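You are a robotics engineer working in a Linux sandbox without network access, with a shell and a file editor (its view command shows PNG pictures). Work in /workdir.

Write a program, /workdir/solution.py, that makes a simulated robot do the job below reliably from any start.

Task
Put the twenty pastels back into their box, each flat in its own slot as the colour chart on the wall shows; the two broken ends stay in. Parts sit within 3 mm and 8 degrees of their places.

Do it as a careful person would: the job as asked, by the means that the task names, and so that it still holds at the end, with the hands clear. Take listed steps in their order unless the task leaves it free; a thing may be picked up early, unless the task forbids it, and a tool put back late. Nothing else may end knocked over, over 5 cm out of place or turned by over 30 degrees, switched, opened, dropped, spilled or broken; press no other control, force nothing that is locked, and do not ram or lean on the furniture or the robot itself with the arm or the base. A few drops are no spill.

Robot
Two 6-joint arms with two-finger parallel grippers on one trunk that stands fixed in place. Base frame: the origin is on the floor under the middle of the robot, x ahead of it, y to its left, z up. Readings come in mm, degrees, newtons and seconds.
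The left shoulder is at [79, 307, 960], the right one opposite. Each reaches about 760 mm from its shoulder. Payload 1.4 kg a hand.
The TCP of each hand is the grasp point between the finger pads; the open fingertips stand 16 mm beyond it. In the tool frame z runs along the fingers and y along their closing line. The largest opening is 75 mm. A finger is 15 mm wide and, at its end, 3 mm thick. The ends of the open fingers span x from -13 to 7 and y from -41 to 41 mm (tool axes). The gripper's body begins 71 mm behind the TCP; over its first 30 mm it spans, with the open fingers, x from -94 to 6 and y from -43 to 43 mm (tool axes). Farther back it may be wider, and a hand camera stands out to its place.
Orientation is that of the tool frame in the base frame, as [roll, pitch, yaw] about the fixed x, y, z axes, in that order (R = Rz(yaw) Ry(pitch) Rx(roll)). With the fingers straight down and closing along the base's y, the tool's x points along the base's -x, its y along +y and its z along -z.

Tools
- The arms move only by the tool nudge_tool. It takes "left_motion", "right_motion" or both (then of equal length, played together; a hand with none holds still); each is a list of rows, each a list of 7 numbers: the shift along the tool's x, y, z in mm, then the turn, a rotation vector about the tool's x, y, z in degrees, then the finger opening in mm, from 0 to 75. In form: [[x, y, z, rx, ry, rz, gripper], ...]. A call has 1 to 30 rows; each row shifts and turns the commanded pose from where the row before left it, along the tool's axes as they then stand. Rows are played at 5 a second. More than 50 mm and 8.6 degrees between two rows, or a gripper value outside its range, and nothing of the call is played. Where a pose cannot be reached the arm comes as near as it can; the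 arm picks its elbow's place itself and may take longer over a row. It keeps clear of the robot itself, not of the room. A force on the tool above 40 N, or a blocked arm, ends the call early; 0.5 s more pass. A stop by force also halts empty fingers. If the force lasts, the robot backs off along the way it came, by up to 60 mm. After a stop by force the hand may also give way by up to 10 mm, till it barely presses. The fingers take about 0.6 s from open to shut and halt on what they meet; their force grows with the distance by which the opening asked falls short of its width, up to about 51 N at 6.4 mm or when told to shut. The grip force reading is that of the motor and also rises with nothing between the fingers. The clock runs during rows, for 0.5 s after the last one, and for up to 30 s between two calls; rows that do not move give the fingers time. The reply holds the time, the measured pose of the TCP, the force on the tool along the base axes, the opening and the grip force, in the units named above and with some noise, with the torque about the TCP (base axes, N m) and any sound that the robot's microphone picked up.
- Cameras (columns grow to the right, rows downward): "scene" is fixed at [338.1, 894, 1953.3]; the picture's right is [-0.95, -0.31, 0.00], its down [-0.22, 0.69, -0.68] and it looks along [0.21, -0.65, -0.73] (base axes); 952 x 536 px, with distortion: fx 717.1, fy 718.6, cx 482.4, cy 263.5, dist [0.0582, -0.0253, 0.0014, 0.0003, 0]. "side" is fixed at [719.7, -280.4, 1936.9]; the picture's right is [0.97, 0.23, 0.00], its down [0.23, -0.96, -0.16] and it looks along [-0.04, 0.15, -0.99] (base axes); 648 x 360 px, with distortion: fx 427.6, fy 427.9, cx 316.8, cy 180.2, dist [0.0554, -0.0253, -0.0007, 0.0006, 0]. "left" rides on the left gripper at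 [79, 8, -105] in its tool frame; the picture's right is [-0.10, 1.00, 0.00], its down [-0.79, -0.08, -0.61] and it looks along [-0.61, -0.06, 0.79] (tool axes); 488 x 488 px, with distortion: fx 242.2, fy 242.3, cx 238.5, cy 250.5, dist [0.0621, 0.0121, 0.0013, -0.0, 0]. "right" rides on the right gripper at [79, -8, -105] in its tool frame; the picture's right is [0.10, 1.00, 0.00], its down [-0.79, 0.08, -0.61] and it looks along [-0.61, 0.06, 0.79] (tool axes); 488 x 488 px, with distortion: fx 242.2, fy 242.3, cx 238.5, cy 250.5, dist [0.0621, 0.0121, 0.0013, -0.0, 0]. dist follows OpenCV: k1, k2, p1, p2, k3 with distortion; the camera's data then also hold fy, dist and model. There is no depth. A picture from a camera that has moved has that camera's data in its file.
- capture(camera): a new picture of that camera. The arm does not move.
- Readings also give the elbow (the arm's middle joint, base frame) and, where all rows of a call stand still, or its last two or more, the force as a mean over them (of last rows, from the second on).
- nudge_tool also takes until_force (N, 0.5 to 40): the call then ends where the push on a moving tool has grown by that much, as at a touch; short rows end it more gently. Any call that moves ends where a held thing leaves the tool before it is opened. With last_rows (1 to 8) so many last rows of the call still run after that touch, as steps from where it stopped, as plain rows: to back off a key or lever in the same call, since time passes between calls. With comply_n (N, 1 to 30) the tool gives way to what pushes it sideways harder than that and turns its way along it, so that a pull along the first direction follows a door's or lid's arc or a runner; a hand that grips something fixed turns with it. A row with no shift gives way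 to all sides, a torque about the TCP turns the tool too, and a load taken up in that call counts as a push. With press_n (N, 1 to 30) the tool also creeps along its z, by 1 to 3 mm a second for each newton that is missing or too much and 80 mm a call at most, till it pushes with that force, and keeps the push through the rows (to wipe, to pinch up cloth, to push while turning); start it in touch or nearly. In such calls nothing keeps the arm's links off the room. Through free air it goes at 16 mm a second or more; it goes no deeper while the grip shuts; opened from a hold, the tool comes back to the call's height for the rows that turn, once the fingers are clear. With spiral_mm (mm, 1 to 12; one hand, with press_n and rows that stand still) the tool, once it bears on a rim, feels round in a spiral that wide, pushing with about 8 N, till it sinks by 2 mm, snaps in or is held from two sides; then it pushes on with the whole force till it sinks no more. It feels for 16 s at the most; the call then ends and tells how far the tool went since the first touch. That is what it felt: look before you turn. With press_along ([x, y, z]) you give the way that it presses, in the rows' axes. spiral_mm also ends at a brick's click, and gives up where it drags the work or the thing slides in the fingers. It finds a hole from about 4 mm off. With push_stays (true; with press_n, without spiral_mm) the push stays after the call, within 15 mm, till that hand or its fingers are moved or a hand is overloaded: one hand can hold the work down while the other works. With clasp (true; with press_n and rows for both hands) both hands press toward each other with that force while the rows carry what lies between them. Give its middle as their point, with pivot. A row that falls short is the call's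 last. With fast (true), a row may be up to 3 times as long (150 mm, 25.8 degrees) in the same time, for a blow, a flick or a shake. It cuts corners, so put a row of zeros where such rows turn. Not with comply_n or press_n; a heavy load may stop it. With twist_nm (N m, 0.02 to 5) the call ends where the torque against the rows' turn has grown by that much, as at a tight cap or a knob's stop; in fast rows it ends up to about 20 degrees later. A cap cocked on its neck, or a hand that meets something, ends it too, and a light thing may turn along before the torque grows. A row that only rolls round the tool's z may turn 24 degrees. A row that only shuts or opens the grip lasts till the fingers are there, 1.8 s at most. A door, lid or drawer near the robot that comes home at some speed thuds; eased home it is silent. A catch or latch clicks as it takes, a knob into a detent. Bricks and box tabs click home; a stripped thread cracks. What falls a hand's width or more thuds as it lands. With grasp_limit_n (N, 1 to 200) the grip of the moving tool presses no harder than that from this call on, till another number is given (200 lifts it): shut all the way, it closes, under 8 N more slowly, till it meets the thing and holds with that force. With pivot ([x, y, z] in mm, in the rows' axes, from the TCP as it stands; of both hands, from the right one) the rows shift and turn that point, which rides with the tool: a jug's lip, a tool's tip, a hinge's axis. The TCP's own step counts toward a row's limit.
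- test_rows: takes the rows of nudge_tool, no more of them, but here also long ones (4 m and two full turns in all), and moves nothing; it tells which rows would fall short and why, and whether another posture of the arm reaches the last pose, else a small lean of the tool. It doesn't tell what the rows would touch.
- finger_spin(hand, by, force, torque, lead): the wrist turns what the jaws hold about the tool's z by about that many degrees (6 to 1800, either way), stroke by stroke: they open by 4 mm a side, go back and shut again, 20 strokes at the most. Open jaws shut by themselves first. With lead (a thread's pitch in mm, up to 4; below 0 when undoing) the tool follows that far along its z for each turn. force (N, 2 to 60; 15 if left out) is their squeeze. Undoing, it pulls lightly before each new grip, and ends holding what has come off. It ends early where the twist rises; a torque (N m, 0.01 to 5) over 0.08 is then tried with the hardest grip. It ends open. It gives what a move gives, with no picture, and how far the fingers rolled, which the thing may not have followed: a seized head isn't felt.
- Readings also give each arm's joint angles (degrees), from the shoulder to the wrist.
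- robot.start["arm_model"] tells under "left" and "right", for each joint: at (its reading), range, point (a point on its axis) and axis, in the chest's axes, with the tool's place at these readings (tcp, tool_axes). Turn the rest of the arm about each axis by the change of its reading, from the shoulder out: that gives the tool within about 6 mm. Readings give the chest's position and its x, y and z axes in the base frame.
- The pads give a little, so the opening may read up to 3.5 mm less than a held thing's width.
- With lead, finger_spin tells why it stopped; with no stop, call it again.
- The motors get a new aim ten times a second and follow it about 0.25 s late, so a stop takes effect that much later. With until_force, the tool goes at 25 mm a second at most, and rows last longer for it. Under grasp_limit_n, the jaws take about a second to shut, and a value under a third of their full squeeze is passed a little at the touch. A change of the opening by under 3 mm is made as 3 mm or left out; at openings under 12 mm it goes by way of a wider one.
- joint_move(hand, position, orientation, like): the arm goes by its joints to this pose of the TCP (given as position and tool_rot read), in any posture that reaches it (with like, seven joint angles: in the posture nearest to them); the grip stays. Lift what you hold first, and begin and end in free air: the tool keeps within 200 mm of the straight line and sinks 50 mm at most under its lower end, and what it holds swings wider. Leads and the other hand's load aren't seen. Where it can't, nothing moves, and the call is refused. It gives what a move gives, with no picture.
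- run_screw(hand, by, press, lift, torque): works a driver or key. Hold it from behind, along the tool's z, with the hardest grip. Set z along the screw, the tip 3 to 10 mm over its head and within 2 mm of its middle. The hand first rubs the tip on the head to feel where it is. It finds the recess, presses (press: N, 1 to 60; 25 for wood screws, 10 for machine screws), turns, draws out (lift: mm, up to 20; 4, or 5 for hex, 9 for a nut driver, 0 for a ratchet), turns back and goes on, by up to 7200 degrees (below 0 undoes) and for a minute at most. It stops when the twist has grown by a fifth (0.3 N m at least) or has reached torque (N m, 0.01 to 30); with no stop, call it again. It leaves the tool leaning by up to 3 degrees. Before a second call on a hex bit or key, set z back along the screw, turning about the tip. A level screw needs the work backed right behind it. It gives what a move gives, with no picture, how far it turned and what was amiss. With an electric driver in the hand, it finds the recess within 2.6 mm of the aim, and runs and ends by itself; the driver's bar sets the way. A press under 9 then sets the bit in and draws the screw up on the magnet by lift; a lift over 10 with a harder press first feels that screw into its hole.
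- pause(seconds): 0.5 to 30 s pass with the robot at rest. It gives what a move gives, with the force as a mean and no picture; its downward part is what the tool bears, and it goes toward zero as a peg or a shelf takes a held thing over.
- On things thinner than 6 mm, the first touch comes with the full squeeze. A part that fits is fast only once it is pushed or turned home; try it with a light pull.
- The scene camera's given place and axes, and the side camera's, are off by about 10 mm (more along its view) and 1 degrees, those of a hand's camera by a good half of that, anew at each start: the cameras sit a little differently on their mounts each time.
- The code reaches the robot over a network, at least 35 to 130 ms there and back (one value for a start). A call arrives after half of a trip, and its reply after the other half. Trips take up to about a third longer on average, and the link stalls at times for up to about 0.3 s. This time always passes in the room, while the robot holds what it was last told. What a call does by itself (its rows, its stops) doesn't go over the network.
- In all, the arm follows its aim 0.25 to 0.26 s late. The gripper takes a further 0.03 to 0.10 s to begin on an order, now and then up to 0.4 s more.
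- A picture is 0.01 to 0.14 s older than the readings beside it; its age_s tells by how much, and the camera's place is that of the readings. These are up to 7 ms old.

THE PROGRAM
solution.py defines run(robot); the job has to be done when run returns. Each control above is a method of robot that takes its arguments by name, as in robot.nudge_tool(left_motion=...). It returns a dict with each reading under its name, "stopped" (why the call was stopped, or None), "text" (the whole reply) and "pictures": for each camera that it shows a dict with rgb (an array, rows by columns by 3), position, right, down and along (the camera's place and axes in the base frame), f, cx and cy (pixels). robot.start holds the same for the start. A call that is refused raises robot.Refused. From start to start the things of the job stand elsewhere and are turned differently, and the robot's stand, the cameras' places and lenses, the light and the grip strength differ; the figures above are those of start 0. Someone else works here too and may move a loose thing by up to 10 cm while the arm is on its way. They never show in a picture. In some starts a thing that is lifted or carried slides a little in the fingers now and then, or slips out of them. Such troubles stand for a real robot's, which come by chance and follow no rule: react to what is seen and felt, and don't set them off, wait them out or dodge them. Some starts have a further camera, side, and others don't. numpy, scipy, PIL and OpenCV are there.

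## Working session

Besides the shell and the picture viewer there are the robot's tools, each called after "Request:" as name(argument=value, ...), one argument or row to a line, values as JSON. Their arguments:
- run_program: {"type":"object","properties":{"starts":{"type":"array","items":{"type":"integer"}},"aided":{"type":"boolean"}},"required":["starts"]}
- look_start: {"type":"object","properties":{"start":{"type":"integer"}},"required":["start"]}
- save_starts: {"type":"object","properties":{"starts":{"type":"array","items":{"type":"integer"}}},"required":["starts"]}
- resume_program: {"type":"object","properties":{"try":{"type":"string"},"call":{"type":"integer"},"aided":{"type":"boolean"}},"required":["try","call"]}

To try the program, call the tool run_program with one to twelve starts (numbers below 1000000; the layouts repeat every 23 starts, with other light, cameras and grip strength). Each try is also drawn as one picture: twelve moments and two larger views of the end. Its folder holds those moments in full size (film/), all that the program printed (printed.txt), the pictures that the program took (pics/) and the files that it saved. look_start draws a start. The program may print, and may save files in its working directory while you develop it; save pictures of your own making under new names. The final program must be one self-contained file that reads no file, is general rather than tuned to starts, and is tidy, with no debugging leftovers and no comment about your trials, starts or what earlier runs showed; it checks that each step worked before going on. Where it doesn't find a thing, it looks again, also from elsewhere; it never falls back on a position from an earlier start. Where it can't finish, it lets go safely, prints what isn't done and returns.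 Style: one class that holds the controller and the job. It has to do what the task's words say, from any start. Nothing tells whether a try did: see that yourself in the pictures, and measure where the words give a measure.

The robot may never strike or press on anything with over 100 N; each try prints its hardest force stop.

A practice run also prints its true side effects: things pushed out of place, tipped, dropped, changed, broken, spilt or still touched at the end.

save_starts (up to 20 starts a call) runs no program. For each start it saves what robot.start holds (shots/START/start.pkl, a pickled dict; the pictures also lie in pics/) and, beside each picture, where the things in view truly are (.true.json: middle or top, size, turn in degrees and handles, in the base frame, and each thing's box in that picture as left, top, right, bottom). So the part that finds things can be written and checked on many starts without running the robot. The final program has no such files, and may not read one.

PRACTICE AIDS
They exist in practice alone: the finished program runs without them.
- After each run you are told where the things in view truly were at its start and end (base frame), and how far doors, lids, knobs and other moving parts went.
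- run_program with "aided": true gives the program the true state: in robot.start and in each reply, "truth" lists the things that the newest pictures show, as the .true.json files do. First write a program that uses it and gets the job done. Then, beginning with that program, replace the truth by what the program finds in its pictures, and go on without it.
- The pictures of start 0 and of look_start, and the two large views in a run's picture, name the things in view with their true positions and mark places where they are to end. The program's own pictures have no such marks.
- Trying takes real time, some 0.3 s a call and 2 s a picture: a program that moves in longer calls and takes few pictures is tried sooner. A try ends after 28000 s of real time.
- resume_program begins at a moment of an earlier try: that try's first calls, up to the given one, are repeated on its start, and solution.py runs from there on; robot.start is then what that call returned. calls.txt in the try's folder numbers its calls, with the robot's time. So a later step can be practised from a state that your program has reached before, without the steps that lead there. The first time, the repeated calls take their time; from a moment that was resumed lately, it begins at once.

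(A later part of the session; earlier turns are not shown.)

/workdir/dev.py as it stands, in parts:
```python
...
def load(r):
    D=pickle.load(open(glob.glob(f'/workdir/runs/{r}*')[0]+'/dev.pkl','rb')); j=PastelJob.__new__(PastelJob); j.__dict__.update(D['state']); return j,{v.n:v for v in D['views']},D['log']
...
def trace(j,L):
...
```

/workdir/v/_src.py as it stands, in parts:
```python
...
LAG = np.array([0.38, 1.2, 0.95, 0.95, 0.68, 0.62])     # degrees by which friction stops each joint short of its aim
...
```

```bash
cd /workdir; cut -c1-200 runs/014_start109/printed.txt | head -130
```

```text
[149 303s] settle [-1.38 -1.52 -2.38] [0.35 1.07 0.91 0.90 0.62 0.66]
[151 307s] settle [-2.68 -0.34 -1.80] [0.36 0.99 0.83 0.89 0.56 0.66]
[153 311s] settle [-1.56 0.27 -0.27] [0.30 1.06 0.69 0.81 0.50 0.73]
[154 313s] grip 9.30 hold [-1.40 -0.00 -1.38]
[155 315s] INSERT dark orange left 0 [-1.00 -1.00] 10.41
[157 319s] box [0.81 -1.71] -0.11 0.90 drift [12.93 2.04] 1.55
[158 322s]    dip gaps [0.97 2.06] depth 0.40 mid 23.39 rot [-0.42 0.07 -0.11] e [-0.37 1.68 -0.10 -0.37 0.81 -0.74]
[160 326s]    dip gaps [1.83 -0.03] depth -1.25 mid 25.02 rot [-0.49 -0.11 -0.16] e [-0.47 1.34 0.91 -0.89 0.72 0.64]
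[162 327s] box [-0.88 -2.53] -0.32 0.91 drift [12.11 -0.51] 1.23
[163 329s]    dip gaps [2.42 2.65] depth -1.43 mid 25.17 rot [-0.52 0.07 0.14] e [0.40 1.66 0.37 -0.77 0.87 -0.81]
[165 333s]    dip gaps [2.35 2.19] depth -0.70 mid 24.54 rot [-0.31 -0.02 0.02] e [0.30 1.40 0.66 -0.89 0.67 -0.78]
[167 337s]    dip gaps [0.69 3.49] depth 0.66 mid 23.25 rot [-0.11 0.30 0.24] e [0.29 1.38 0.43 -1.06 0.74 0.42]
[169 340s]    dip gaps [2.28 2.09] depth -0.53 mid 24.42 rot [-0.21 -0.02 0.01] e [0.27 1.27 0.86 -1.04 0.60 -0.80]
[171 344s]    dip gaps [-2.35 -0.92] depth -4.35 mid 28.23 rot [-0.18 0.29 -0.61] e [-0.83 1.70 0.99 -1.79 0.82 0.71]
[173 345s] box [0.82 0.57] 0.06 1.00 drift [12.91 0.08] 1.30
[174 348s]    dip gaps [0.62 3.95] depth 0.78 mid 23.17 rot [-0.01 0.36 -0.30] e [-0.30 1.56 0.04 -0.83 0.79 -0.44]
[176 351s]    dip gaps [1.77 3.51] depth 0.77 mid 23.11 rot [-0.20 0.29 0.09] e [0.39 1.32 0.53 -0.96 0.82 0.67]
[176 351s] MISHAP the dark orange pastel cannot be brought to its slot
[178 358s] lay 0.36
[183 367s] settle [-0.98 1.06 0.17] [0.32 1.13 0.57 0.74 0.57 0.71]
[184 369s] grip 9.00 hold [-1.17 -0.00 -0.46]
[185 371s] INSERT black left 0 [1.00 1.00] 5.42
[187 375s] box [-0.77 3.85] 0.60 0.87 drift [12.06 3.91] 1.90
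[188 377s]    dip gaps [2.61 4.63] depth -0.04 mid 21.90 rot [-0.13 -0.39 -0.04] e [-0.40 1.75 0.01 -0.41 -0.71 -0.79]
[190 381s]    dip gaps [0.86 7.48] depth 0.29 mid 21.62 rot [-0.36 -0.91 -0.17] e [-0.59 1.61 -0.76 -0.12 -0.87 -0.91]
[192 385s]    dip gaps [2.43 6.82] depth 1.06 mid 20.89 rot [-0.37 -0.38 -0.17] e [-0.52 1.47 0.35 -0.31 -0.53 0.63]
[194 388s]    dip gaps [3.51 5.16] depth -0.18 mid 22.12 rot [-0.32 -0.31 -0.03] e [-0.44 1.93 -0.25 -0.26 0.60 -0.81]
[196 392s]    dip gaps [8.09 4.27] depth -3.05 mid 24.81 rot [0.27 0.60 -0.01] e [-0.66 1.87 -0.98 -1.64 0.83 -1.02]
[198 395s]    dip gaps [3.15 4.57] depth 0.88 mid 20.98 rot [-0.12 -0.31 -0.02] e [-0.41 1.70 -0.14 -0.27 0.46 -0.83]
[200 399s]    dip gaps [2.62 6.04] depth 1.37 mid 20.48 rot [-0.13 -0.49 -0.16] e [-0.56 1.50 0.16 -0.23 -0.76 -0.87]
[202 403s]    dip gaps [3.83 4.92] depth 1.72 mid 20.14 rot [-0.16 -0.41 -0.16] e [-0.53 1.81 -0.52 0.07 -0.70 -0.83]
[203 404s]    slide gaps [-1.87 4.95] depth 3.06 mid 18.61 rot [0.07 -2.00 -0.43] e [-0.15 0.07 -0.19 -0.74 0.63 0.16]
[204 408s]    press gaps [-4.67 6.70] depth 7.83 mid 13.79 rot [0.07 -2.67 -0.49] e [-0.12 2.49 -0.75 -0.57 -0.33 -0.29]
[208 414s] PAT black 15.71 middle 13.79 attempt 7 presses 1
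[211 420s] settle [-2.66 -0.88 -1.32] [0.44 1.10 0.47 0.68 0.62 0.61]
[213 424s] settle [-2.54 0.01 -0.34] [0.52 1.11 0.47 0.71 0.69 0.71]
[214 426s] grip 9.00 hold [-3.16 0.00 -1.70]
[215 428s] INSERT magenta left 0 [-1.00 -1.00] 11.64
[217 432s] box [-1.30 -3.33] -1.05 0.91 drift [17.00 -1.54] 0.85
[218 434s]    dip gaps [1.73 3.20] depth 0.51 mid 23.34 rot [-0.30 -0.14 0.13] e [-0.51 1.70 -0.30 -0.25 0.74 -0.88]
[220 438s]    dip gaps [-0.24 5.23] depth 2.27 mid 21.77 rot [0.19 0.27 0.09] e [-0.54 1.56 -1.39 -0.61 0.75 -0.86]
[222 439s] box [0.68 -0.13] 0.19 0.98 drift [17.68 -1.66] 1.04
[223 442s]    dip gaps [-0.66 5.37] depth 1.90 mid 22.14 rot [0.20 0.39 0.10] e [-0.54 1.60 -1.36 -0.77 0.83 0.53]
[225 443s] box [-0.25 -0.74] -0.10 0.96 drift [17.44 -2.40] 0.94
[226 446s]    dip gaps [-0.10 5.41] depth 2.14 mid 21.85 rot [0.08 0.37 0.21] e [-0.47 1.60 -1.39 -0.64 0.89 -0.92]
[228 447s] box [0.16 0.28] 0.14 0.96 drift [17.59 -2.12] 1.08
[229 450s]    dip gaps [-1.18 5.93] depth 2.12 mid 22.01 rot [0.39 0.27 -0.14] e [-0.62 1.76 -1.75 -0.56 0.64 -0.70]
[231 451s] box [-0.25 0.13] -0.03 0.98 drift [17.34 -2.00] 1.04
[232 453s]    dip gaps [-0.54 5.07] depth 2.14 mid 21.87 rot [0.10 0.20 0.28] e [-0.58 1.66 -1.55 -0.49 0.73 0.31]
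[234 454s] box [0.38 -0.21] -0.07 0.92 drift [17.73 -2.20] 0.97
[235 457s]    dip gaps [0.05 4.77] depth 1.21 mid 22.76 rot [-0.03 -0.06 -0.07] e [-0.59 1.99 -2.00 -0.06 0.65 -0.74]
[237 461s]    dip gaps [-1.24 5.34] depth 1.94 mid 22.06 rot [0.10 0.38 0.06] e [-0.57 1.79 -1.72 -0.52 0.89 0.52]
[239 462s] box [-0.10 0.03] 0.00 0.96 drift [17.63 -2.18] 0.97
[240 464s]    dip gaps [2.21 2.81] depth -0.91 mid 24.77 rot [-0.29 -0.34 -0.11] e [-0.55 1.86 -1.27 -0.22 0.60 -0.66]
[240 464s] MISHAP the magenta pastel cannot be brought to its slot
[242 471s] lay -0.29
[248 486s] settle [-1.56 0.49 -2.29] [0.55 1.04 0.47 0.61 0.69 0.85]
[250 489s] settle [-0.76 1.01 -1.77] [0.58 0.98 0.47 0.50 0.65 0.92]
[252 493s] settle [-1.41 1.25 -1.19] [0.62 0.95 0.47 0.50 0.70 0.92]
[253 495s] grip 9.00 hold [2.85 -0.00 -2.19]
[254 497s] INSERT yellow left 0 [-1.00 1.00] 11.53
[257 507s] box [0.94 3.17] 0.14 0.96 drift [18.52 1.01] 1.12
[258 510s]    dip gaps [1.42 1.90] depth -1.01 mid 25.05 rot [-0.13 -0.12 0.00] e [-0.51 1.90 -0.70 -0.15 -0.64 -0.85]
[260 513s]    dip gaps [-2.15 3.75] depth 0.68 mid 23.35 rot [-0.10 -0.06 -0.30] e [0.31 2.36 -2.92 0.59 0.73 0.86]
[262 515s] box [0.92 1.26] 0.13 0.92 drift [19.41 2.28] 1.24
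[263 517s]    dip gaps [-0.25 0.18] depth 0.59 mid 23.36 rot [0.07 -0.06 0.06] e [-0.51 2.24 -2.70 0.40 0.60 -0.87]
[265 518s] box [-1.36 -1.82] -0.03 0.91 drift [18.10 0.44] 1.21
[266 521s]    dip gaps [-3.40 0.17] depth 2.15 mid 21.59 rot [0.48 0.33 0.13] e [0.44 2.11 -2.80 0.04 0.42 0.67]
[268 522s] box [2.26 4.54] 1.17 0.97 drift [20.26 5.02] 2.38
[269 525s]    dip gaps [-0.88 -0.20] depth 0.87 mid 23.12 rot [-0.05 0.29 0.11] e [-0.42 2.15 -2.49 0.05 -0.48 0.91]
[271 526s] box [-1.82 -1.75] -0.31 0.92 drift [18.52 3.19] 2.08
[272 529s]    dip gaps [0.54 4.90] depth -0.51 mid 24.63 rot [-0.26 -0.43 -0.42] e [0.34 2.14 -2.28 0.58 0.68 -0.78]
[274 532s]    dip gaps [-3.46 -1.67] depth 0.85 mid 22.90 rot [0.43 0.39 0.53] e [-0.56 2.35 -2.92 -0.11 -0.94 0.45]
[276 534s] box [0.39 -1.13] -0.54 0.97 drift [18.95 2.08] 1.53
[277 536s]    dip gaps [-2.69 1.60] depth 2.53 mid 21.24 rot [0.38 0.50 -0.27] e [0.42 1.75 -2.13 -0.28 -0.69 -0.81]
[279 537s] box [3.65 3.66] 0.61 0.97 drift [22.50 5.84] 2.14
[280 540s]    dip gaps [-0.86 -1.76] depth 0.85 mid 23.18 rot [-0.13 0.25 0.26] e [-0.29 2.47 -3.11 0.43 0.93 0.91]
[280 540s] MISHAP the yellow pastel cannot be brought to its slot
[283 553s] lay -0.29
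[288 565s] settle [-3.32 4.68 -0.57] [0.51 1.07 0.47 0.50 0.67 0.81]
[290 569s] settle [-4.98 0.02 -1.30] [0.45 1.26 0.68 0.47 0.67 0.81]
[291 571s] grip 9.00 hold [-9.66 -0.00 -1.29]
[292 573s] INSERT white left 15 [-1.00 -1.00] 10.15
[294 576s] box [-1.46 -1.56] -0.39 0.89 drift [21.10 4.23] 1.75
[295 579s]    dip gaps [-2.72 6.26] depth 3.53 mid 20.51 rot [0.39 0.38 0.04] e [0.35 2.53 -2.07 0.41 0.54 -0.92]
[297 580s] box [1.35 0.16] 0.48 0.93 drift [22.44 4.43] 2.23
[298 583s]    dip gaps [-3.68 5.40] depth 2.95 mid 20.99 rot [-0.00 0.29 -0.11] e [-0.56 3.19 -4.64 1.27 0.82 0.71]
[300 584s] box [-2.45 -3.05] -0.74 0.93 drift [20.11 1.29] 1.48
[301 587s]    dip gaps [-3.03 6.96] depth 2.70 mid 21.40 rot [0.60 0.37 0.01] e [0.34 2.66 -3.50 0.23 0.39 -0.86]
[303 588s] box [2.37 2.95] 0.68 0.93 drift [22.41 4.30] 2.17
[304 591s]    dip gaps [-4.49 6.55] depth 2.67 mid 21.28 rot [0.10 0.61 -0.15] e [-0.48 3.21 -4.55 0.84 -0.37 0.81]
[306 592s] box [-2.04 -2.73] -0.55 0.92 drift [20.47 1.49] 1.61
[307 595s]    dip gaps [-4.31 7.55] depth 2.64 mid 21.41 rot [0.50 0.57 -0.14] e [0.37 3.05 -4.21 0.45 0.63 -0.72]
[309 596s] box [5.00 0.99] 0.19 0.91 drift [25.44 2.62] 1.80
[310 599s]    dip gaps [-3.26 6.20] depth 2.63 mid 21.36 rot [0.19 0.31 -0.14] e [-0.51 3.21 -4.61 2.07 -0.62 -0.76]
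[312 600s] box [3.77 -5.85] -0.64 0.89 drift [29.40 -3.10] 1.16
[313 603s]    dip gaps [-0.99 5.64] depth 1.64 mid 22.38 rot [0.21 -0.32 -0.00] e [0.33 3.63 -5.39 2.92 0.29 -0.83]
[315 604s] MISHAP the box is not where it was
[317 610s] lay -0.33
[324 622s] settle [-4.47 0.67 -2.19] [0.50 1.41 0.89 0.47 0.61 0.71]
[326 626s] settle [-2.51 0.77 -1.10] [0.53 1.62 1.10 0.47 0.63 0.82]
[327 628s] grip 9.30 hold [-6.07 -0.00 -5.28]
[328 630s] INSERT sky blue left 0 [-1.00 1.00] 14.42
[330 633s] box [-2.74 -0.72] -0.27 0.97 drift [29.37 -1.72] 0.98
[331 635s]    dip gaps [-6.20 -0.62] depth 5.01 mid 18.67 rot [0.49 1.34 -0.04] e [-0.62 2.07 -0.27 -0.93 1.03 -0.99]
[333 637s] box [3.80 -0.36] -0.59 0.90 drift [33.17 -2.02] 0.39
[334 639s]    dip gaps [-1.93 -1.18] depth 3.36 mid 20.34 rot [0.52 0.71 0.11] e [-0.40 1.97 -2.03 -0.79 0.64 -0.81]
[336 641s] box [3.86 -0.48] -0.50 0.95 drift [37.04 -2.48] -0.11
[337 643s]    dip gaps [-3.61 -0.19] depth 3.88 mid 19.85 rot [0.44 0.83 0.10] e [-0.55 2.05 -2.27 -0.69 -0.52 -0.99]
[339 645s] box [1.47 -0.11] -0.20 0.96 drift [38.50 -2.59] -0.31
[340 647s]    dip gaps [-3.32 -0.57] depth 3.62 mid 20.11 rot [0.47 0.68 -0.11] e [-0.53 2.22 -2.56 -0.45 0.66 -0.74]
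[342 649s] box [3.26 1.63] -0.00 0.96 drift [41.77 -0.97] -0.31
[343 651s]    dip gaps [-3.12 0.63] depth 0.66 mid 23.03 rot [0.56 0.51 0.02] e [-0.69 2.36 -2.13 -0.95 -0.82 -0.99]
[345 652s] box [1.91 -0.33] -0.15 0.97 drift [43.68 -1.31] -0.46
[346 655s]    dip gaps [-2.41 0.83] depth 0.78 mid 23.01 rot [0.37 0.40 0.07] e [-0.63 2.38 -2.20 -0.71 -0.73 -0.99]
[348 656s] box [0.11 -2.58] -0.35 0.95 drift [43.77 -3.89] -0.80
[349 659s]    dip gaps [-2.64 -0.92] depth 0.86 mid 22.82 rot [0.58 0.50 0.19] e [0.48 2.41 -2.30 -0.84 -0.84 -0.96]
[351 660s] box [3.71 2.64] 0.41 0.92 drift [47.52 -1.30] -0.40
[352 663s]    dip gaps [-1.60 1.25] depth 1.10 mid 22.73 rot [0.28 0.40 0.10] e [-0.58 2.21 -1.95 -0.73 -0.66 -1.00]
[354 664s] box [-0.70 -4.45] -0.65 0.92 drift [46.79 -5.75] -1.05
[355 667s]    dip gaps [-2.64 0.88] depth 3.28 mid 20.46 rot [0.49 0.29 0.01] e [0.32 2.20 -2.54 -0.17 -0.90 -0.97]
[355 667s] MISHAP the sky blue pastel cannot be brought to its slot
[357 673s] lay 0.15
[362 682s] settle [-13.19 5.02 5.58] [0.65 1.83 1.10 0.68 0.76 0.61]
[364 686s] settle [-17.67 4.76 5.80] [0.65 2.04 0.89 0.89 0.91 0.82]
[366 690s] settle [-11.51 -0.47 -4.01] [0.65 1.86 1.07 1.10 0.83 1.00]
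[368 694s] settle [-10.23 1.00 -4.27] [0.65 1.76 0.86 1.19 0.83 1.05]
[370 698s] settle [-4.99 0.99 -4.65] [0.65 1.62 1.07 1.04 0.80 1.05]
[371 700s] grip 0.00 hold [0.32 -0.00 -5.18]
[372 701s] MISHAP the dark green pastel is not properly in the fingers
```

View /workdir/runs/014_start109/film.png

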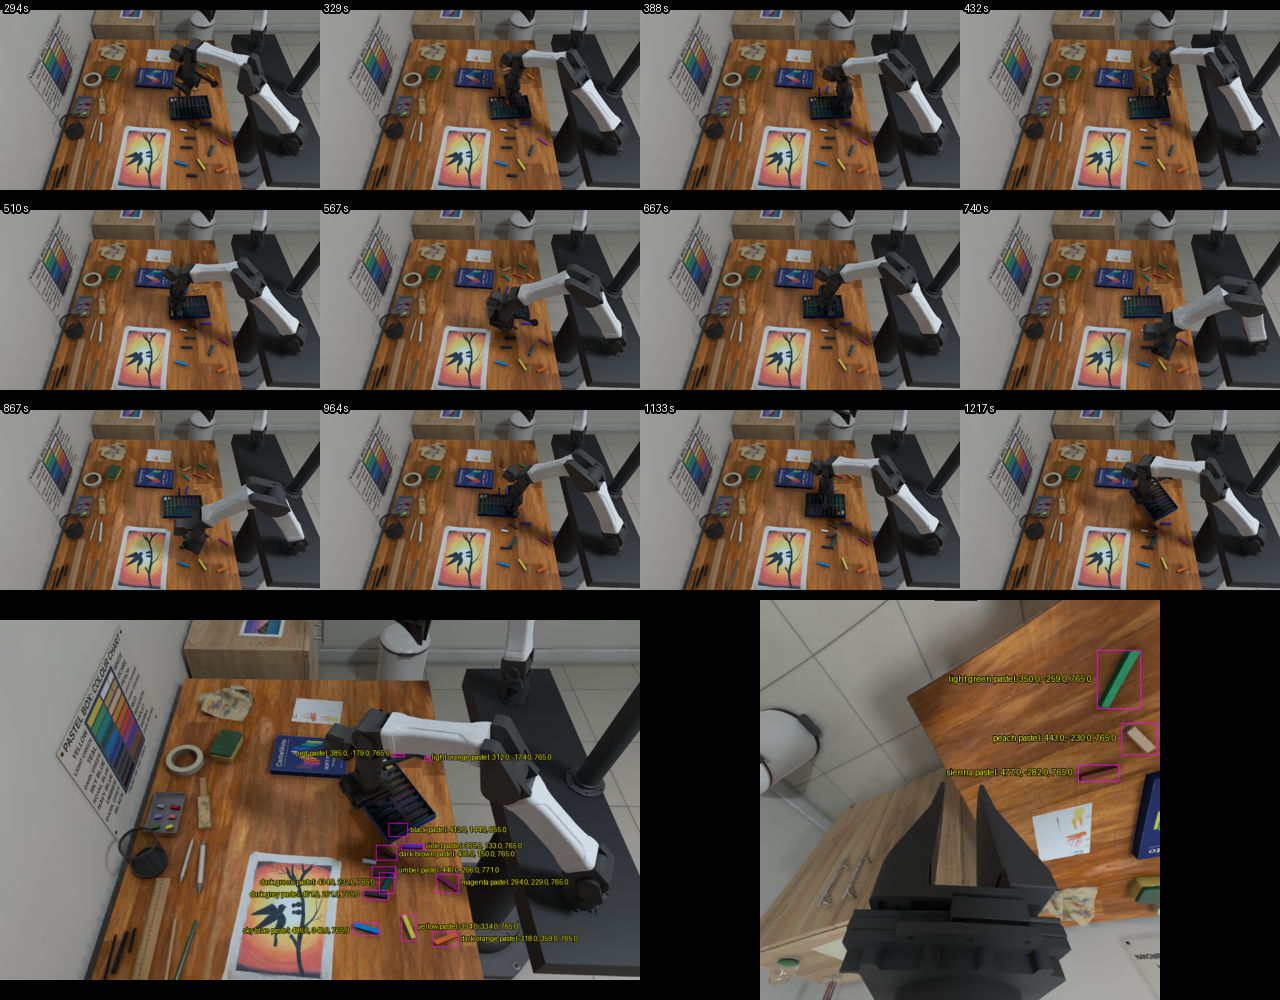

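```bash
cd /workdir && cat > t51.py <<'E'
from dev import *
j,V,L=load(sys.argv[1]); a0,a1=int(sys.argv[2]),int(sys.argv[3])
T={t.n:t for t in trace(j,L)}
for n,name,k,r in L:
    if not a0<=n<=a1: continue
    ex=[(a,b) for a,b in r.items() if not any(a.endswith(x) for x in('_position','tool_rot','wrist_force','_torque','gripper_width','gripper_force','joint angles','_elbow','time_s','chest position','chest axes','truth','z of')) and b is not None]
    if n in T:
        t=T[n]; d=np.sign(t.aims[-1]-t.aims[max(-6,-len(t.aims))]); rows=np.array(k[t.arm.hand+'_motion'])
        print(n,t.arm.hand[0],len(rows),'aim',t.aims[-1].round(0).astype(int),'res',t.aims[-1]-t.q-LAG*d,'max',np.linalg.norm(rows[:,:3],axis=1).max().round(),np.linalg.norm(rows[:,3:6],axis=1).max().round(1),'q3min %.0f q4max %.0f'%(t.aims[:,2].min(),t.aims[:,3].max()),ex or '')
    elif name!='capture': print(n,name,ex)
E
python3 t51.py 014_start109 145 262
```

```text
145 joint_move []
146 joint_move []
147 l 20 aim [-13  25 119  41  91   9] res [  0.02   2.06  -0.45   0.20  -0.71  -0.15] max 35.0 3.3 q3min 31 q4max 87 [('left_mean force', [0.29, -0.29, 1.74]), ('right_mean force', [-1.67, 1.31, -1.21])]
149 l 9 aim [-13  29 121  35  90  11] res [ -0.10  -0.44  -0.13   0.17   0.20   0.12] max 13.0 1.8 q3min 118 q4max 42 
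150 l 5 aim [-13  23 117  42  91  10] res [  0.38  -0.01  -0.01  -0.37  -0.69   0.62] max 23.0 2.0 q3min 117 q4max 42 
151 l 9 aim [-14  29 121  35  91  11] res [ -0.00  -0.38  -0.31   0.09  -0.24   0.04] max 14.0 3.3 q3min 117 q4max 42 
152 l 5 aim [-13  23 118  42  91  10] res [ -0.25   0.11  -0.30   0.09   0.71   0.62] max 22.0 2.1 q3min 118 q4max 42 
153 l 9 aim [-14  29 121  35  90  11] res [  0.22   0.00  -0.57   0.32   0.34   0.27] max 14.0 3.0 q3min 118 q4max 42 
154 l 7 aim [-13  28 120  36  91  10] res [ -0.14  -0.08   0.00   0.06  -0.10  -0.04] max 8.0 1.5 q3min 120 q4max 36 [('left_mean force', [0.1, 0.01, -0.19]), ('right_mean force', [-1.06, 0.9, -0.51])]
155 l 6 aim [-13  21 117  44  91  10] res [ -0.33   0.11   0.03  -0.27  -0.62   0.47] max 15.0 1.0 q3min 117 q4max 44 
156 l 19 aim [ 44  61  53  63 105 -41] res [ -0.59   0.05   1.16   0.25   0.07  -0.26] max 31.0 7.3 q3min 50 q4max 67 [('left_mean force', [-2.96, 2.41, 1.28]), ('right_mean force', [-1.16, 0.91, -0.32])]
158 l 9 aim [ 43  63  55  59 105 -42] res [  0.01   0.47  -1.04   0.57   0.13  -0.12] max 17.0 2.2 q3min 53 q4max 64 
159 l 3 aim [ 44  59  52  64 104 -42] res [ -0.32  -0.71  -0.02  -0.28   0.64  -0.53] max 34.0 2.5 q3min 52 q4max 64 
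160 l 9 aim [ 43  63  55  59 105 -41] res [ -0.09   0.14  -0.03   0.06   0.03   0.01] max 25.0 3.3 q3min 52 q4max 64 
161 l 3 aim [ 44  60  51  64 104 -42] res [ -0.34  -0.56  -0.13  -0.42   0.66   0.57] max 35.0 2.7 q3min 51 q4max 64 
163 l 9 aim [ 45  64  54  60 105 -42] res [  0.02   0.46  -0.58   0.18   0.19  -0.19] max 19.0 3.2 q3min 51 q4max 64 
164 l 3 aim [ 44  60  51  64 104 -42] res [  0.26  -0.54  -0.27  -0.28   0.57  -0.57] max 34.0 3.0 q3min 51 q4max 64 
165 l 9 aim [ 45  64  54  60 105 -42] res [ -0.08   0.21  -0.30   0.07  -0.01  -0.16] max 23.0 3.8 q3min 51 q4max 64 
166 l 3 aim [ 44  60  51  64 104 -42] res [  0.34  -0.50  -0.30  -0.06   0.63  -0.52] max 34.0 2.8 q3min 51 q4max 64 
167 l 9 aim [ 45  64  54  60 105 -41] res [ -0.09   0.18  -0.51  -0.12   0.06  -0.20] max 20.0 2.1 q3min 51 q4max 64 
168 l 3 aim [ 44  60  51  65 104 -42] res [  0.41  -0.07  -0.93   0.04   0.65   0.60] max 33.0 1.8 q3min 51 q4max 65 
169 l 9 aim [ 45  64  54  60 105 -42] res [ -0.11   0.07  -0.07  -0.10  -0.08  -0.18] max 16.0 3.0 q3min 51 q4max 65 
170 l 3 aim [ 44  60  51  64 104 -42] res [  0.31  -0.89   0.48  -0.80   0.59  -0.49] max 33.0 2.7 q3min 51 q4max 64 
171 l 9 aim [ 44  64  54  60 105 -41] res [ -0.45   0.49   0.06  -0.86   0.14   0.09] max 21.0 3.4 q3min 51 q4max 64 
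172 l 3 aim [ 45  60  51  64 104 -42] res [ -0.30  -0.30  -0.95   0.19   0.58   0.50] max 38.0 2.7 q3min 51 q4max 64 
174 l 9 aim [ 44  64  54  60 105 -43] res [  0.08   0.36  -0.90   0.12   0.11   0.18] max 25.0 3.3 q3min 51 q4max 64 
175 l 3 aim [ 44  60  51  64 104 -42] res [ -0.33  -0.66   0.38  -0.31   0.60  -0.59] max 33.0 2.1 q3min 51 q4max 64 
176 l 9 aim [ 45  64  54  60 105 -41] res [  0.00   0.12  -0.43  -0.01   0.14   0.05] max 20.0 2.1 q3min 51 q4max 64 
177 l 21 aim [-13  25 119  40  91   9] res [  0.20   0.12  -0.98   0.39   0.32  -0.10] max 31.0 7.3 q3min 48 q4max 68 [('left_mean force', [0.04, -0.65, 2.44]), ('right_mean force', [-0.59, 0.5, -0.03])]
178 l 9 aim [-13  29 121  34  90  11] res [  0.16   0.30  -0.68  -0.34  -0.01   0.27] max 14.0 1.9 q3min 119 q4max 41 
179 l 3 aim [-13  27 121  36  91  10] res [  0.49   1.14   0.92  -0.78  -0.80   0.63] max 10.0 0.9 q3min 121 q4max 36 [('left_mean force', [1.83, 0.54, -0.03]), ('right_mean force', [-0.86, 0.61, -0.37])]
180 l 6 aim [-13  21 118  44  91  10] res [  0.33   0.33  -0.42   0.03  -0.62   0.52] max 15.0 1.1 q3min 118 q4max 44 
181 l 13 aim [-11  50  76  59  91 -12] res [ -0.23   0.17   0.87   0.49  -0.55  -0.03] max 36.0 2.7 q3min 72 q4max 64 [('left_mean force', [-1.46, -0.18, 2.1]), ('right_mean force', [-0.41, 0.49, 0.04])]
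183 l 9 aim [-10  52  79  54  90 -14] res [ -0.02   0.09  -0.67   0.37  -0.05  -0.03] max 13.0 2.6 q3min 76 q4max 60 
184 l 7 aim [-11  51  78  54  91 -13] res [  0.09   0.15  -0.24   0.20  -0.07  -0.11] max 11.0 1.6 q3min 78 q4max 54 [('left_mean force', [2.57, 0.43, 0.39]), ('right_mean force', [-0.92, 0.67, -0.24])]
185 l 5 aim [-11  46  75  61  91 -13] res [  0.29   0.00  -0.87   0.29  -0.64  -0.42] max 19.0 1.2 q3min 75 q4max 61 
186 l 17 aim [ 39  53  70  73  79 -48] res [ -0.46   0.11  -0.78   0.67  -0.09  -0.18] max 29.0 6.7 q3min 67 q4max 77 [('left_mean force', [-1.23, 0.67, 1.66]), ('right_mean force', [-1.21, 0.69, -0.68])]
188 l 9 aim [ 38  54  73  69  79 -49] res [ -0.02   0.55  -0.95   0.54  -0.03  -0.17] max 10.0 2.4 q3min 69 q4max 73 
189 l 3 aim [ 38  49  71  73  80 -48] res [ -0.34   0.21  -0.71   0.26  -0.49  -0.56] max 31.0 2.4 q3min 71 q4max 73 
190 l 9 aim [ 38  54  72  69  79 -49] res [ -0.21   0.41   0.19   0.83  -0.19  -0.29] max 22.0 3.5 q3min 71 q4max 73 
191 l 3 aim [ 38  50  70  73  80 -48] res [ -0.16  -0.40  -0.04  -0.01  -0.39  -0.38] max 28.0 1.9 q3min 70 q4max 73 
192 l 9 aim [ 38  54  73  69  79 -48] res [ -0.14   0.27  -0.60   0.63   0.15   0.01] max 13.0 3.0 q3min 70 q4max 73 
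193 l 3 aim [ 38  50  70  73  80 -48] res [ -0.37   0.08  -0.55   0.31  -0.57   0.43] max 31.0 3.1 q3min 70 q4max 73 
194 l 9 aim [ 38  54  73  69  81 -49] res [ -0.06   0.73  -1.20   0.69  -0.08  -0.19] max 15.0 1.8 q3min 70 q4max 73 
195 l 3 aim [ 38  49  71  73  80 -48] res [ -0.31  -0.06  -0.58   0.11   0.60  -0.55] max 32.0 2.3 q3min 71 q4max 73 
196 l 9 aim [ 38  54  72  69  81 -49] res [ -0.28   0.67  -0.02  -0.70   0.15  -0.40] max 25.0 3.5 q3min 71 q4max 73 
197 l 3 aim [ 38  50  71  74  80 -48] res [ -0.20  -0.45  -0.07  -0.22   0.81  -0.52] max 31.0 0.8 q3min 71 q4max 74 
198 l 9 aim [ 38  54  73  69  81 -49] res [ -0.03   0.50  -1.09   0.68  -0.22  -0.21] max 15.0 1.8 q3min 71 q4max 74 
199 l 3 aim [ 38  49  71  73  80 -48] res [ -0.34  -0.34  -0.14  -0.04   0.62  -0.58] max 31.0 2.1 q3min 71 q4max 73 
200 l 9 aim [ 38  54  73  69  79 -49] res [ -0.18   0.30  -0.79   0.72  -0.08  -0.25] max 13.0 2.0 q3min 71 q4max 73 
201 l 3 aim [ 38  50  71  73  80 -48] res [ -0.33  -0.17  -0.42   0.15  -0.56  -0.60] max 31.0 2.5 q3min 71 q4max 73 
202 l 9 aim [ 38  54  73  69  79 -49] res [ -0.15   0.61  -1.47   1.01  -0.02  -0.21] max 13.0 2.0 q3min 71 q4max 73 
203 l 6 aim [ 38  52  73  67  82 -48] res [ -0.53   1.27   0.76   0.21  -0.05  -0.46] max 11.0 3.0 q3min 73 q4max 69 
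204 l 15 aim [ 38  55  73  66  81 -48] res [  0.26   1.29  -1.70  -1.52   0.35   0.33] max 7.0 2.5 q3min 73 q4max 67 
205 l 3 aim [ 38  53  73  66  82 -48] res [ -0.40   1.33  -1.09  -0.93  -0.68  -0.64] max 15.0 1.2 q3min 73 q4max 66 [('left_mean force', [1.56, -1.34, 1.54]), ('right_mean force', [-0.71, 0.37, 0.08])]
206 l 3 aim [ 38  50  71  70  82 -48] res [ -0.27  -0.22  -0.55   0.04  -0.62  -0.54] max 20.0 1.0 q3min 71 q4max 70 
207 l 9 aim [ 39  54  74  65  81 -47] res [  0.11   0.72  -0.55  -0.24  -0.28   0.02] max 16.0 2.1 q3min 71 q4max 70 
208 l 4 aim [ 38  49  70  72  82 -48] res [  0.22   0.39  -1.16   0.47  -0.72   0.42] max 36.0 2.4 q3min 70 q4max 72 
209 l 14 aim [ 20  21 124  40  91 -19] res [  0.02   2.58  -1.01   0.33  -0.20   0.13] max 32.0 4.4 q3min 70 q4max 72 [('left_mean force', [0.41, -0.4, 1.75]), ('right_mean force', [-0.23, 0.31, -0.07])]
211 l 9 aim [ 19  26 126  33  90 -18] res [ -0.35  -0.15  -0.77   0.42  -0.07  -0.25] max 8.0 3.3 q3min 124 q4max 40 
212 l 5 aim [ 20  19 124  40  91 -19] res [ -0.21  -0.05  -0.14  -0.34  -0.54   0.56] max 19.0 2.3 q3min 124 q4max 40 
213 l 9 aim [ 19  26 126  33  90 -20] res [ -0.30  -0.07  -0.73   0.16  -0.16  -0.34] max 10.0 1.9 q3min 124 q4max 40 
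214 l 7 aim [ 20  24 126  34  90 -19] res [ -0.04   0.01  -0.25   0.11   0.06  -0.04] max 6.0 1.1 q3min 126 q4max 34 [('left_mean force', [1.8, -0.84, -0.15]), ('right_mean force', [-0.45, 0.28, -0.01])]
215 l 6 aim [ 20  18 123  43  91 -19] res [ -0.24   0.48  -0.62  -0.01  -0.61  -0.58] max 13.0 0.8 q3min 123 q4max 43 
216 l 16 aim [ 47  56  64  58 105 -38] res [ -0.32   0.09  -0.10   0.57   0.14  -0.10] max 27.0 4.1 q3min 62 q4max 62 [('left_mean force', [-3.13, 3.77, 0.44]), ('right_mean force', [-0.2, 0.47, 0.27])]
218 l 9 aim [ 47  57  66  55 105 -40] res [ -0.13   0.50  -1.25   0.70   0.06  -0.26] max 17.0 2.5 q3min 64 q4max 59 
219 l 3 aim [ 47  53  65  58 105 -39] res [ -0.25  -0.15  -0.33  -0.02   0.63  -0.54] max 32.0 2.4 q3min 65 q4max 58 
220 l 9 aim [ 47  57  65  55 105 -40] res [ -0.16   0.37  -0.45   0.34   0.07  -0.24] max 30.0 3.1 q3min 65 q4max 58 
221 l 3 aim [ 47  53  65  59 105 -39] res [ -0.25   0.17  -1.20   0.53   0.62  -0.54] max 28.0 1.1 q3min 65 q4max 59 
223 l 9 aim [ 47  58  65  55 105 -38] res [ -0.16   0.40  -0.40   0.17   0.15  -0.10] max 24.0 4.1 q3min 65 q4max 59 
224 l 3 aim [ 47  53  64  59 104 -39] res [ -0.23  -0.19  -1.02   0.51   0.59   0.53] max 28.0 1.8 q3min 64 q4max 59 
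226 l 9 aim [ 47  58  65  55 105 -40] res [ -0.09   0.39  -0.44   0.31   0.21  -0.30] max 31.0 3.1 q3min 64 q4max 59 
227 l 3 aim [ 47  53  64  59 104 -39] res [ -0.30  -0.08  -0.96   0.10   0.54  -0.50] max 28.0 1.3 q3min 64 q4max 59 
229 l 9 aim [ 47  58  65  55 105 -39] res [ -0.24   0.56  -0.80   0.39  -0.04  -0.08] max 30.0 3.3 q3min 64 q4max 59 
230 l 3 aim [ 48  53  64  59 105 -39] res [ -0.30  -0.09  -0.93   0.30   0.58  -0.52] max 28.0 1.0 q3min 64 q4max 59 
232 l 9 aim [ 47  58  65  55 105 -38] res [ -0.20   0.46  -0.60   0.45   0.05  -0.31] max 28.0 4.6 q3min 64 q4max 59 
233 l 3 aim [ 47  53  64  59 105 -38] res [ -0.32  -0.30  -0.58  -0.04   0.55   0.54] max 28.0 1.6 q3min 64 q4max 59 
235 l 9 aim [ 47  58  65  55 105 -40] res [ -0.21   0.79  -1.05   0.89  -0.04  -0.12] max 31.0 3.6 q3min 64 q4max 59 
236 l 3 aim [ 47  53  65  59 105 -39] res [ -0.27  -0.13  -1.01   0.10   0.62  -0.51] max 28.0 1.3 q3min 65 q4max 59 
237 l 9 aim [ 47  58  65  55 105 -38] res [ -0.19   0.59  -0.77   0.42   0.21  -0.10] max 24.0 4.2 q3min 65 q4max 59 
238 l 3 aim [ 47  53  64  59 104 -39] res [ -0.26  -0.09  -0.78   0.05   0.60   0.58] max 28.0 1.9 q3min 64 q4max 59 
240 l 9 aim [ 47  58  65  55 105 -40] res [ -0.17   0.66  -0.33   0.73  -0.08  -0.04] max 29.0 3.2 q3min 64 q4max 59 
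241 l 19 aim [ 20  21 125  38  91 -19] res [  0.53   0.24  -1.21   0.36   0.42   0.40] max 23.0 3.9 q3min 60 q4max 62 [('left_mean force', [-0.13, -0.66, 2.27]), ('right_mean force', [-0.08, 0.46, -0.1])]
242 l 9 aim [ 19  25 127  32  90 -18] res [ -0.22   0.36  -1.11  -0.09  -0.11   0.18] max 11.0 3.5 q3min 125 q4max 39 
243 l 3 aim [ 20  24 127  33  90 -19] res [ -0.31   1.08  -1.28  -0.31  -0.62   0.69] max 7.0 1.7 q3min 127 q4max 33 [('left_mean force', [2.21, -0.81, -0.26]), ('right_mean force', [-0.54, 0.15, 0.08])]
244 l 6 aim [ 20  17 124  42  90 -20] res [ -0.27   0.47  -0.77   0.20  -0.58   0.36] max 13.0 1.1 q3min 124 q4max 42 
245 l 30 aim [-10  24 111  49  91  96] res [  0.53   0.08  -0.85   0.32  -0.57   1.72] max 14.0 5.0 q3min 111 q4max 49 
246 l 6 aim [-13  28 112  44  91 107] res [  0.26   0.09  -1.23   0.80  -0.37   0.20] max 35.0 5.0 q3min 109 q4max 50 [('left_mean force', [0.32, -0.67, 1.72]), ('right_mean force', [-0.4, 0.33, -0.31])]
248 l 9 aim [-12  32 114  38  90 109] res [  0.26  -0.34  -0.74   0.59  -0.02   0.56] max 13.0 1.6 q3min 112 q4max 44 
249 l 4 aim [-13  27 112  44  91 107] res [  0.54  -0.01  -0.64   0.58  -0.44   0.60] max 24.0 1.8 q3min 112 q4max 44 
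250 l 9 aim [-12  32 114  38  92 109] res [  0.27  -0.36  -0.66   0.68  -0.14   0.47] max 12.0 2.1 q3min 112 q4max 44 
251 l 4 aim [-13  27 112  44  91 107] res [  0.35  -0.08  -0.39   0.45   0.62   0.62] max 24.0 2.0 q3min 112 q4max 44 
252 l 9 aim [-12  32 114  38  90 109] res [  0.33  -0.33  -0.60   0.45  -0.14   0.27] max 15.0 2.0 q3min 112 q4max 44 
253 l 7 aim [-13  31 114  38  91 108] res [  0.20   0.05  -0.14   0.16  -0.13  -0.01] max 9.0 1.1 q3min 114 q4max 38 [('left_mean force', [1.57, 0.08, 0.3]), ('right_mean force', [-0.39, 0.17, 0.2])]
254 l 6 aim [-13  25 111  46  91 108] res [  0.28   0.23  -1.03   0.75  -0.55   0.48] max 15.0 1.0 q3min 111 q4max 46 
255 l 30 aim [17 48 69 55 94 -5] res [  0.03   0.18  -0.95   0.42  -0.08  -1.12] max 12.0 5.0 q3min 69 q4max 55 
256 l 16 aim [ 32  60  54  54  95 -55] res [ -0.07   0.35  -2.44   0.92  -0.11  -0.13] max 28.0 4.9 q3min 51 q4max 58 [('left_mean force', [-4.04, 2.76, 1.24]), ('right_mean force', [-0.19, 0.08, 0.23])]
258 l 9 aim [ 30  61  57  50  94 -57] res [ -0.13   0.70  -1.64   0.80   0.04  -0.23] max 14.0 1.6 q3min 54 q4max 54 
259 l 3 aim [ 31  57  56  53  95 -56] res [ -0.19   0.81  -1.63   1.36  -0.49  -0.44] max 33.0 2.1 q3min 56 q4max 53 
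260 l 9 aim [ 31  61  57  50  95 -55] res [ -0.07   1.17  -1.99   1.55   0.05   0.24] max 21.0 2.1 q3min 56 q4max 53 
261 l 3 aim [ 31  57  57  53  94 -56] res [  0.28   0.23  -3.30   0.85   0.56   0.48] max 26.0 1.2 q3min 57 q4max 53 
```

```bash
cd /workdir && ls && wc -l p*.py consts.py
```

```text
consts.py
dev.py
e1.py
e2.py
e3.py
exp_base.py
free.pkl
harness.py
kin.py
mk.py
old
p0_head.py
p1_arm.py
p2_calib.py
p3_pastel.py
p4_box.py
p5_move.py
p6_plan.py
p7_act.py
p8_job.py
past.pkl
pics
runs
sfm.py
sfm17.pkl
shots
solution.py
start0
summ.py
t1.py
t10.py
t11.py
t12.py
t13.py
t14.py
t15.py
t16.py
t17.py
t18.py
t19.py
t2.py
t20.py
t21.py
t22.py
t23.py
t24.py
t25.py
t26.py
t27.py
t28.py
t29.py
t3.py
t30.py
t31.py
t32.py
t33.py
t34.py
t35.py
t36.py
t37.py
t38.py
t39.py
t4.py
t40.py
t41.py
t42.py
t43.py
t44.py
t45.py
t46.py
t47.py
t48.py
t49.py
t5.py
t50.py
t51.py
t6.py
t7.py
t8.py
t9.py
v
x1.py
x2.py
x3.py
x4.py
x5.py
   95 p0_head.py
  107 p1_arm.py
  163 p2_calib.py
  154 p3_pastel.py
   94 p4_box.py
  143 p5_move.py
  163 p6_plan.py
  215 p7_act.py
  121 p8_job.py
   67 consts.py
 1322 total
```

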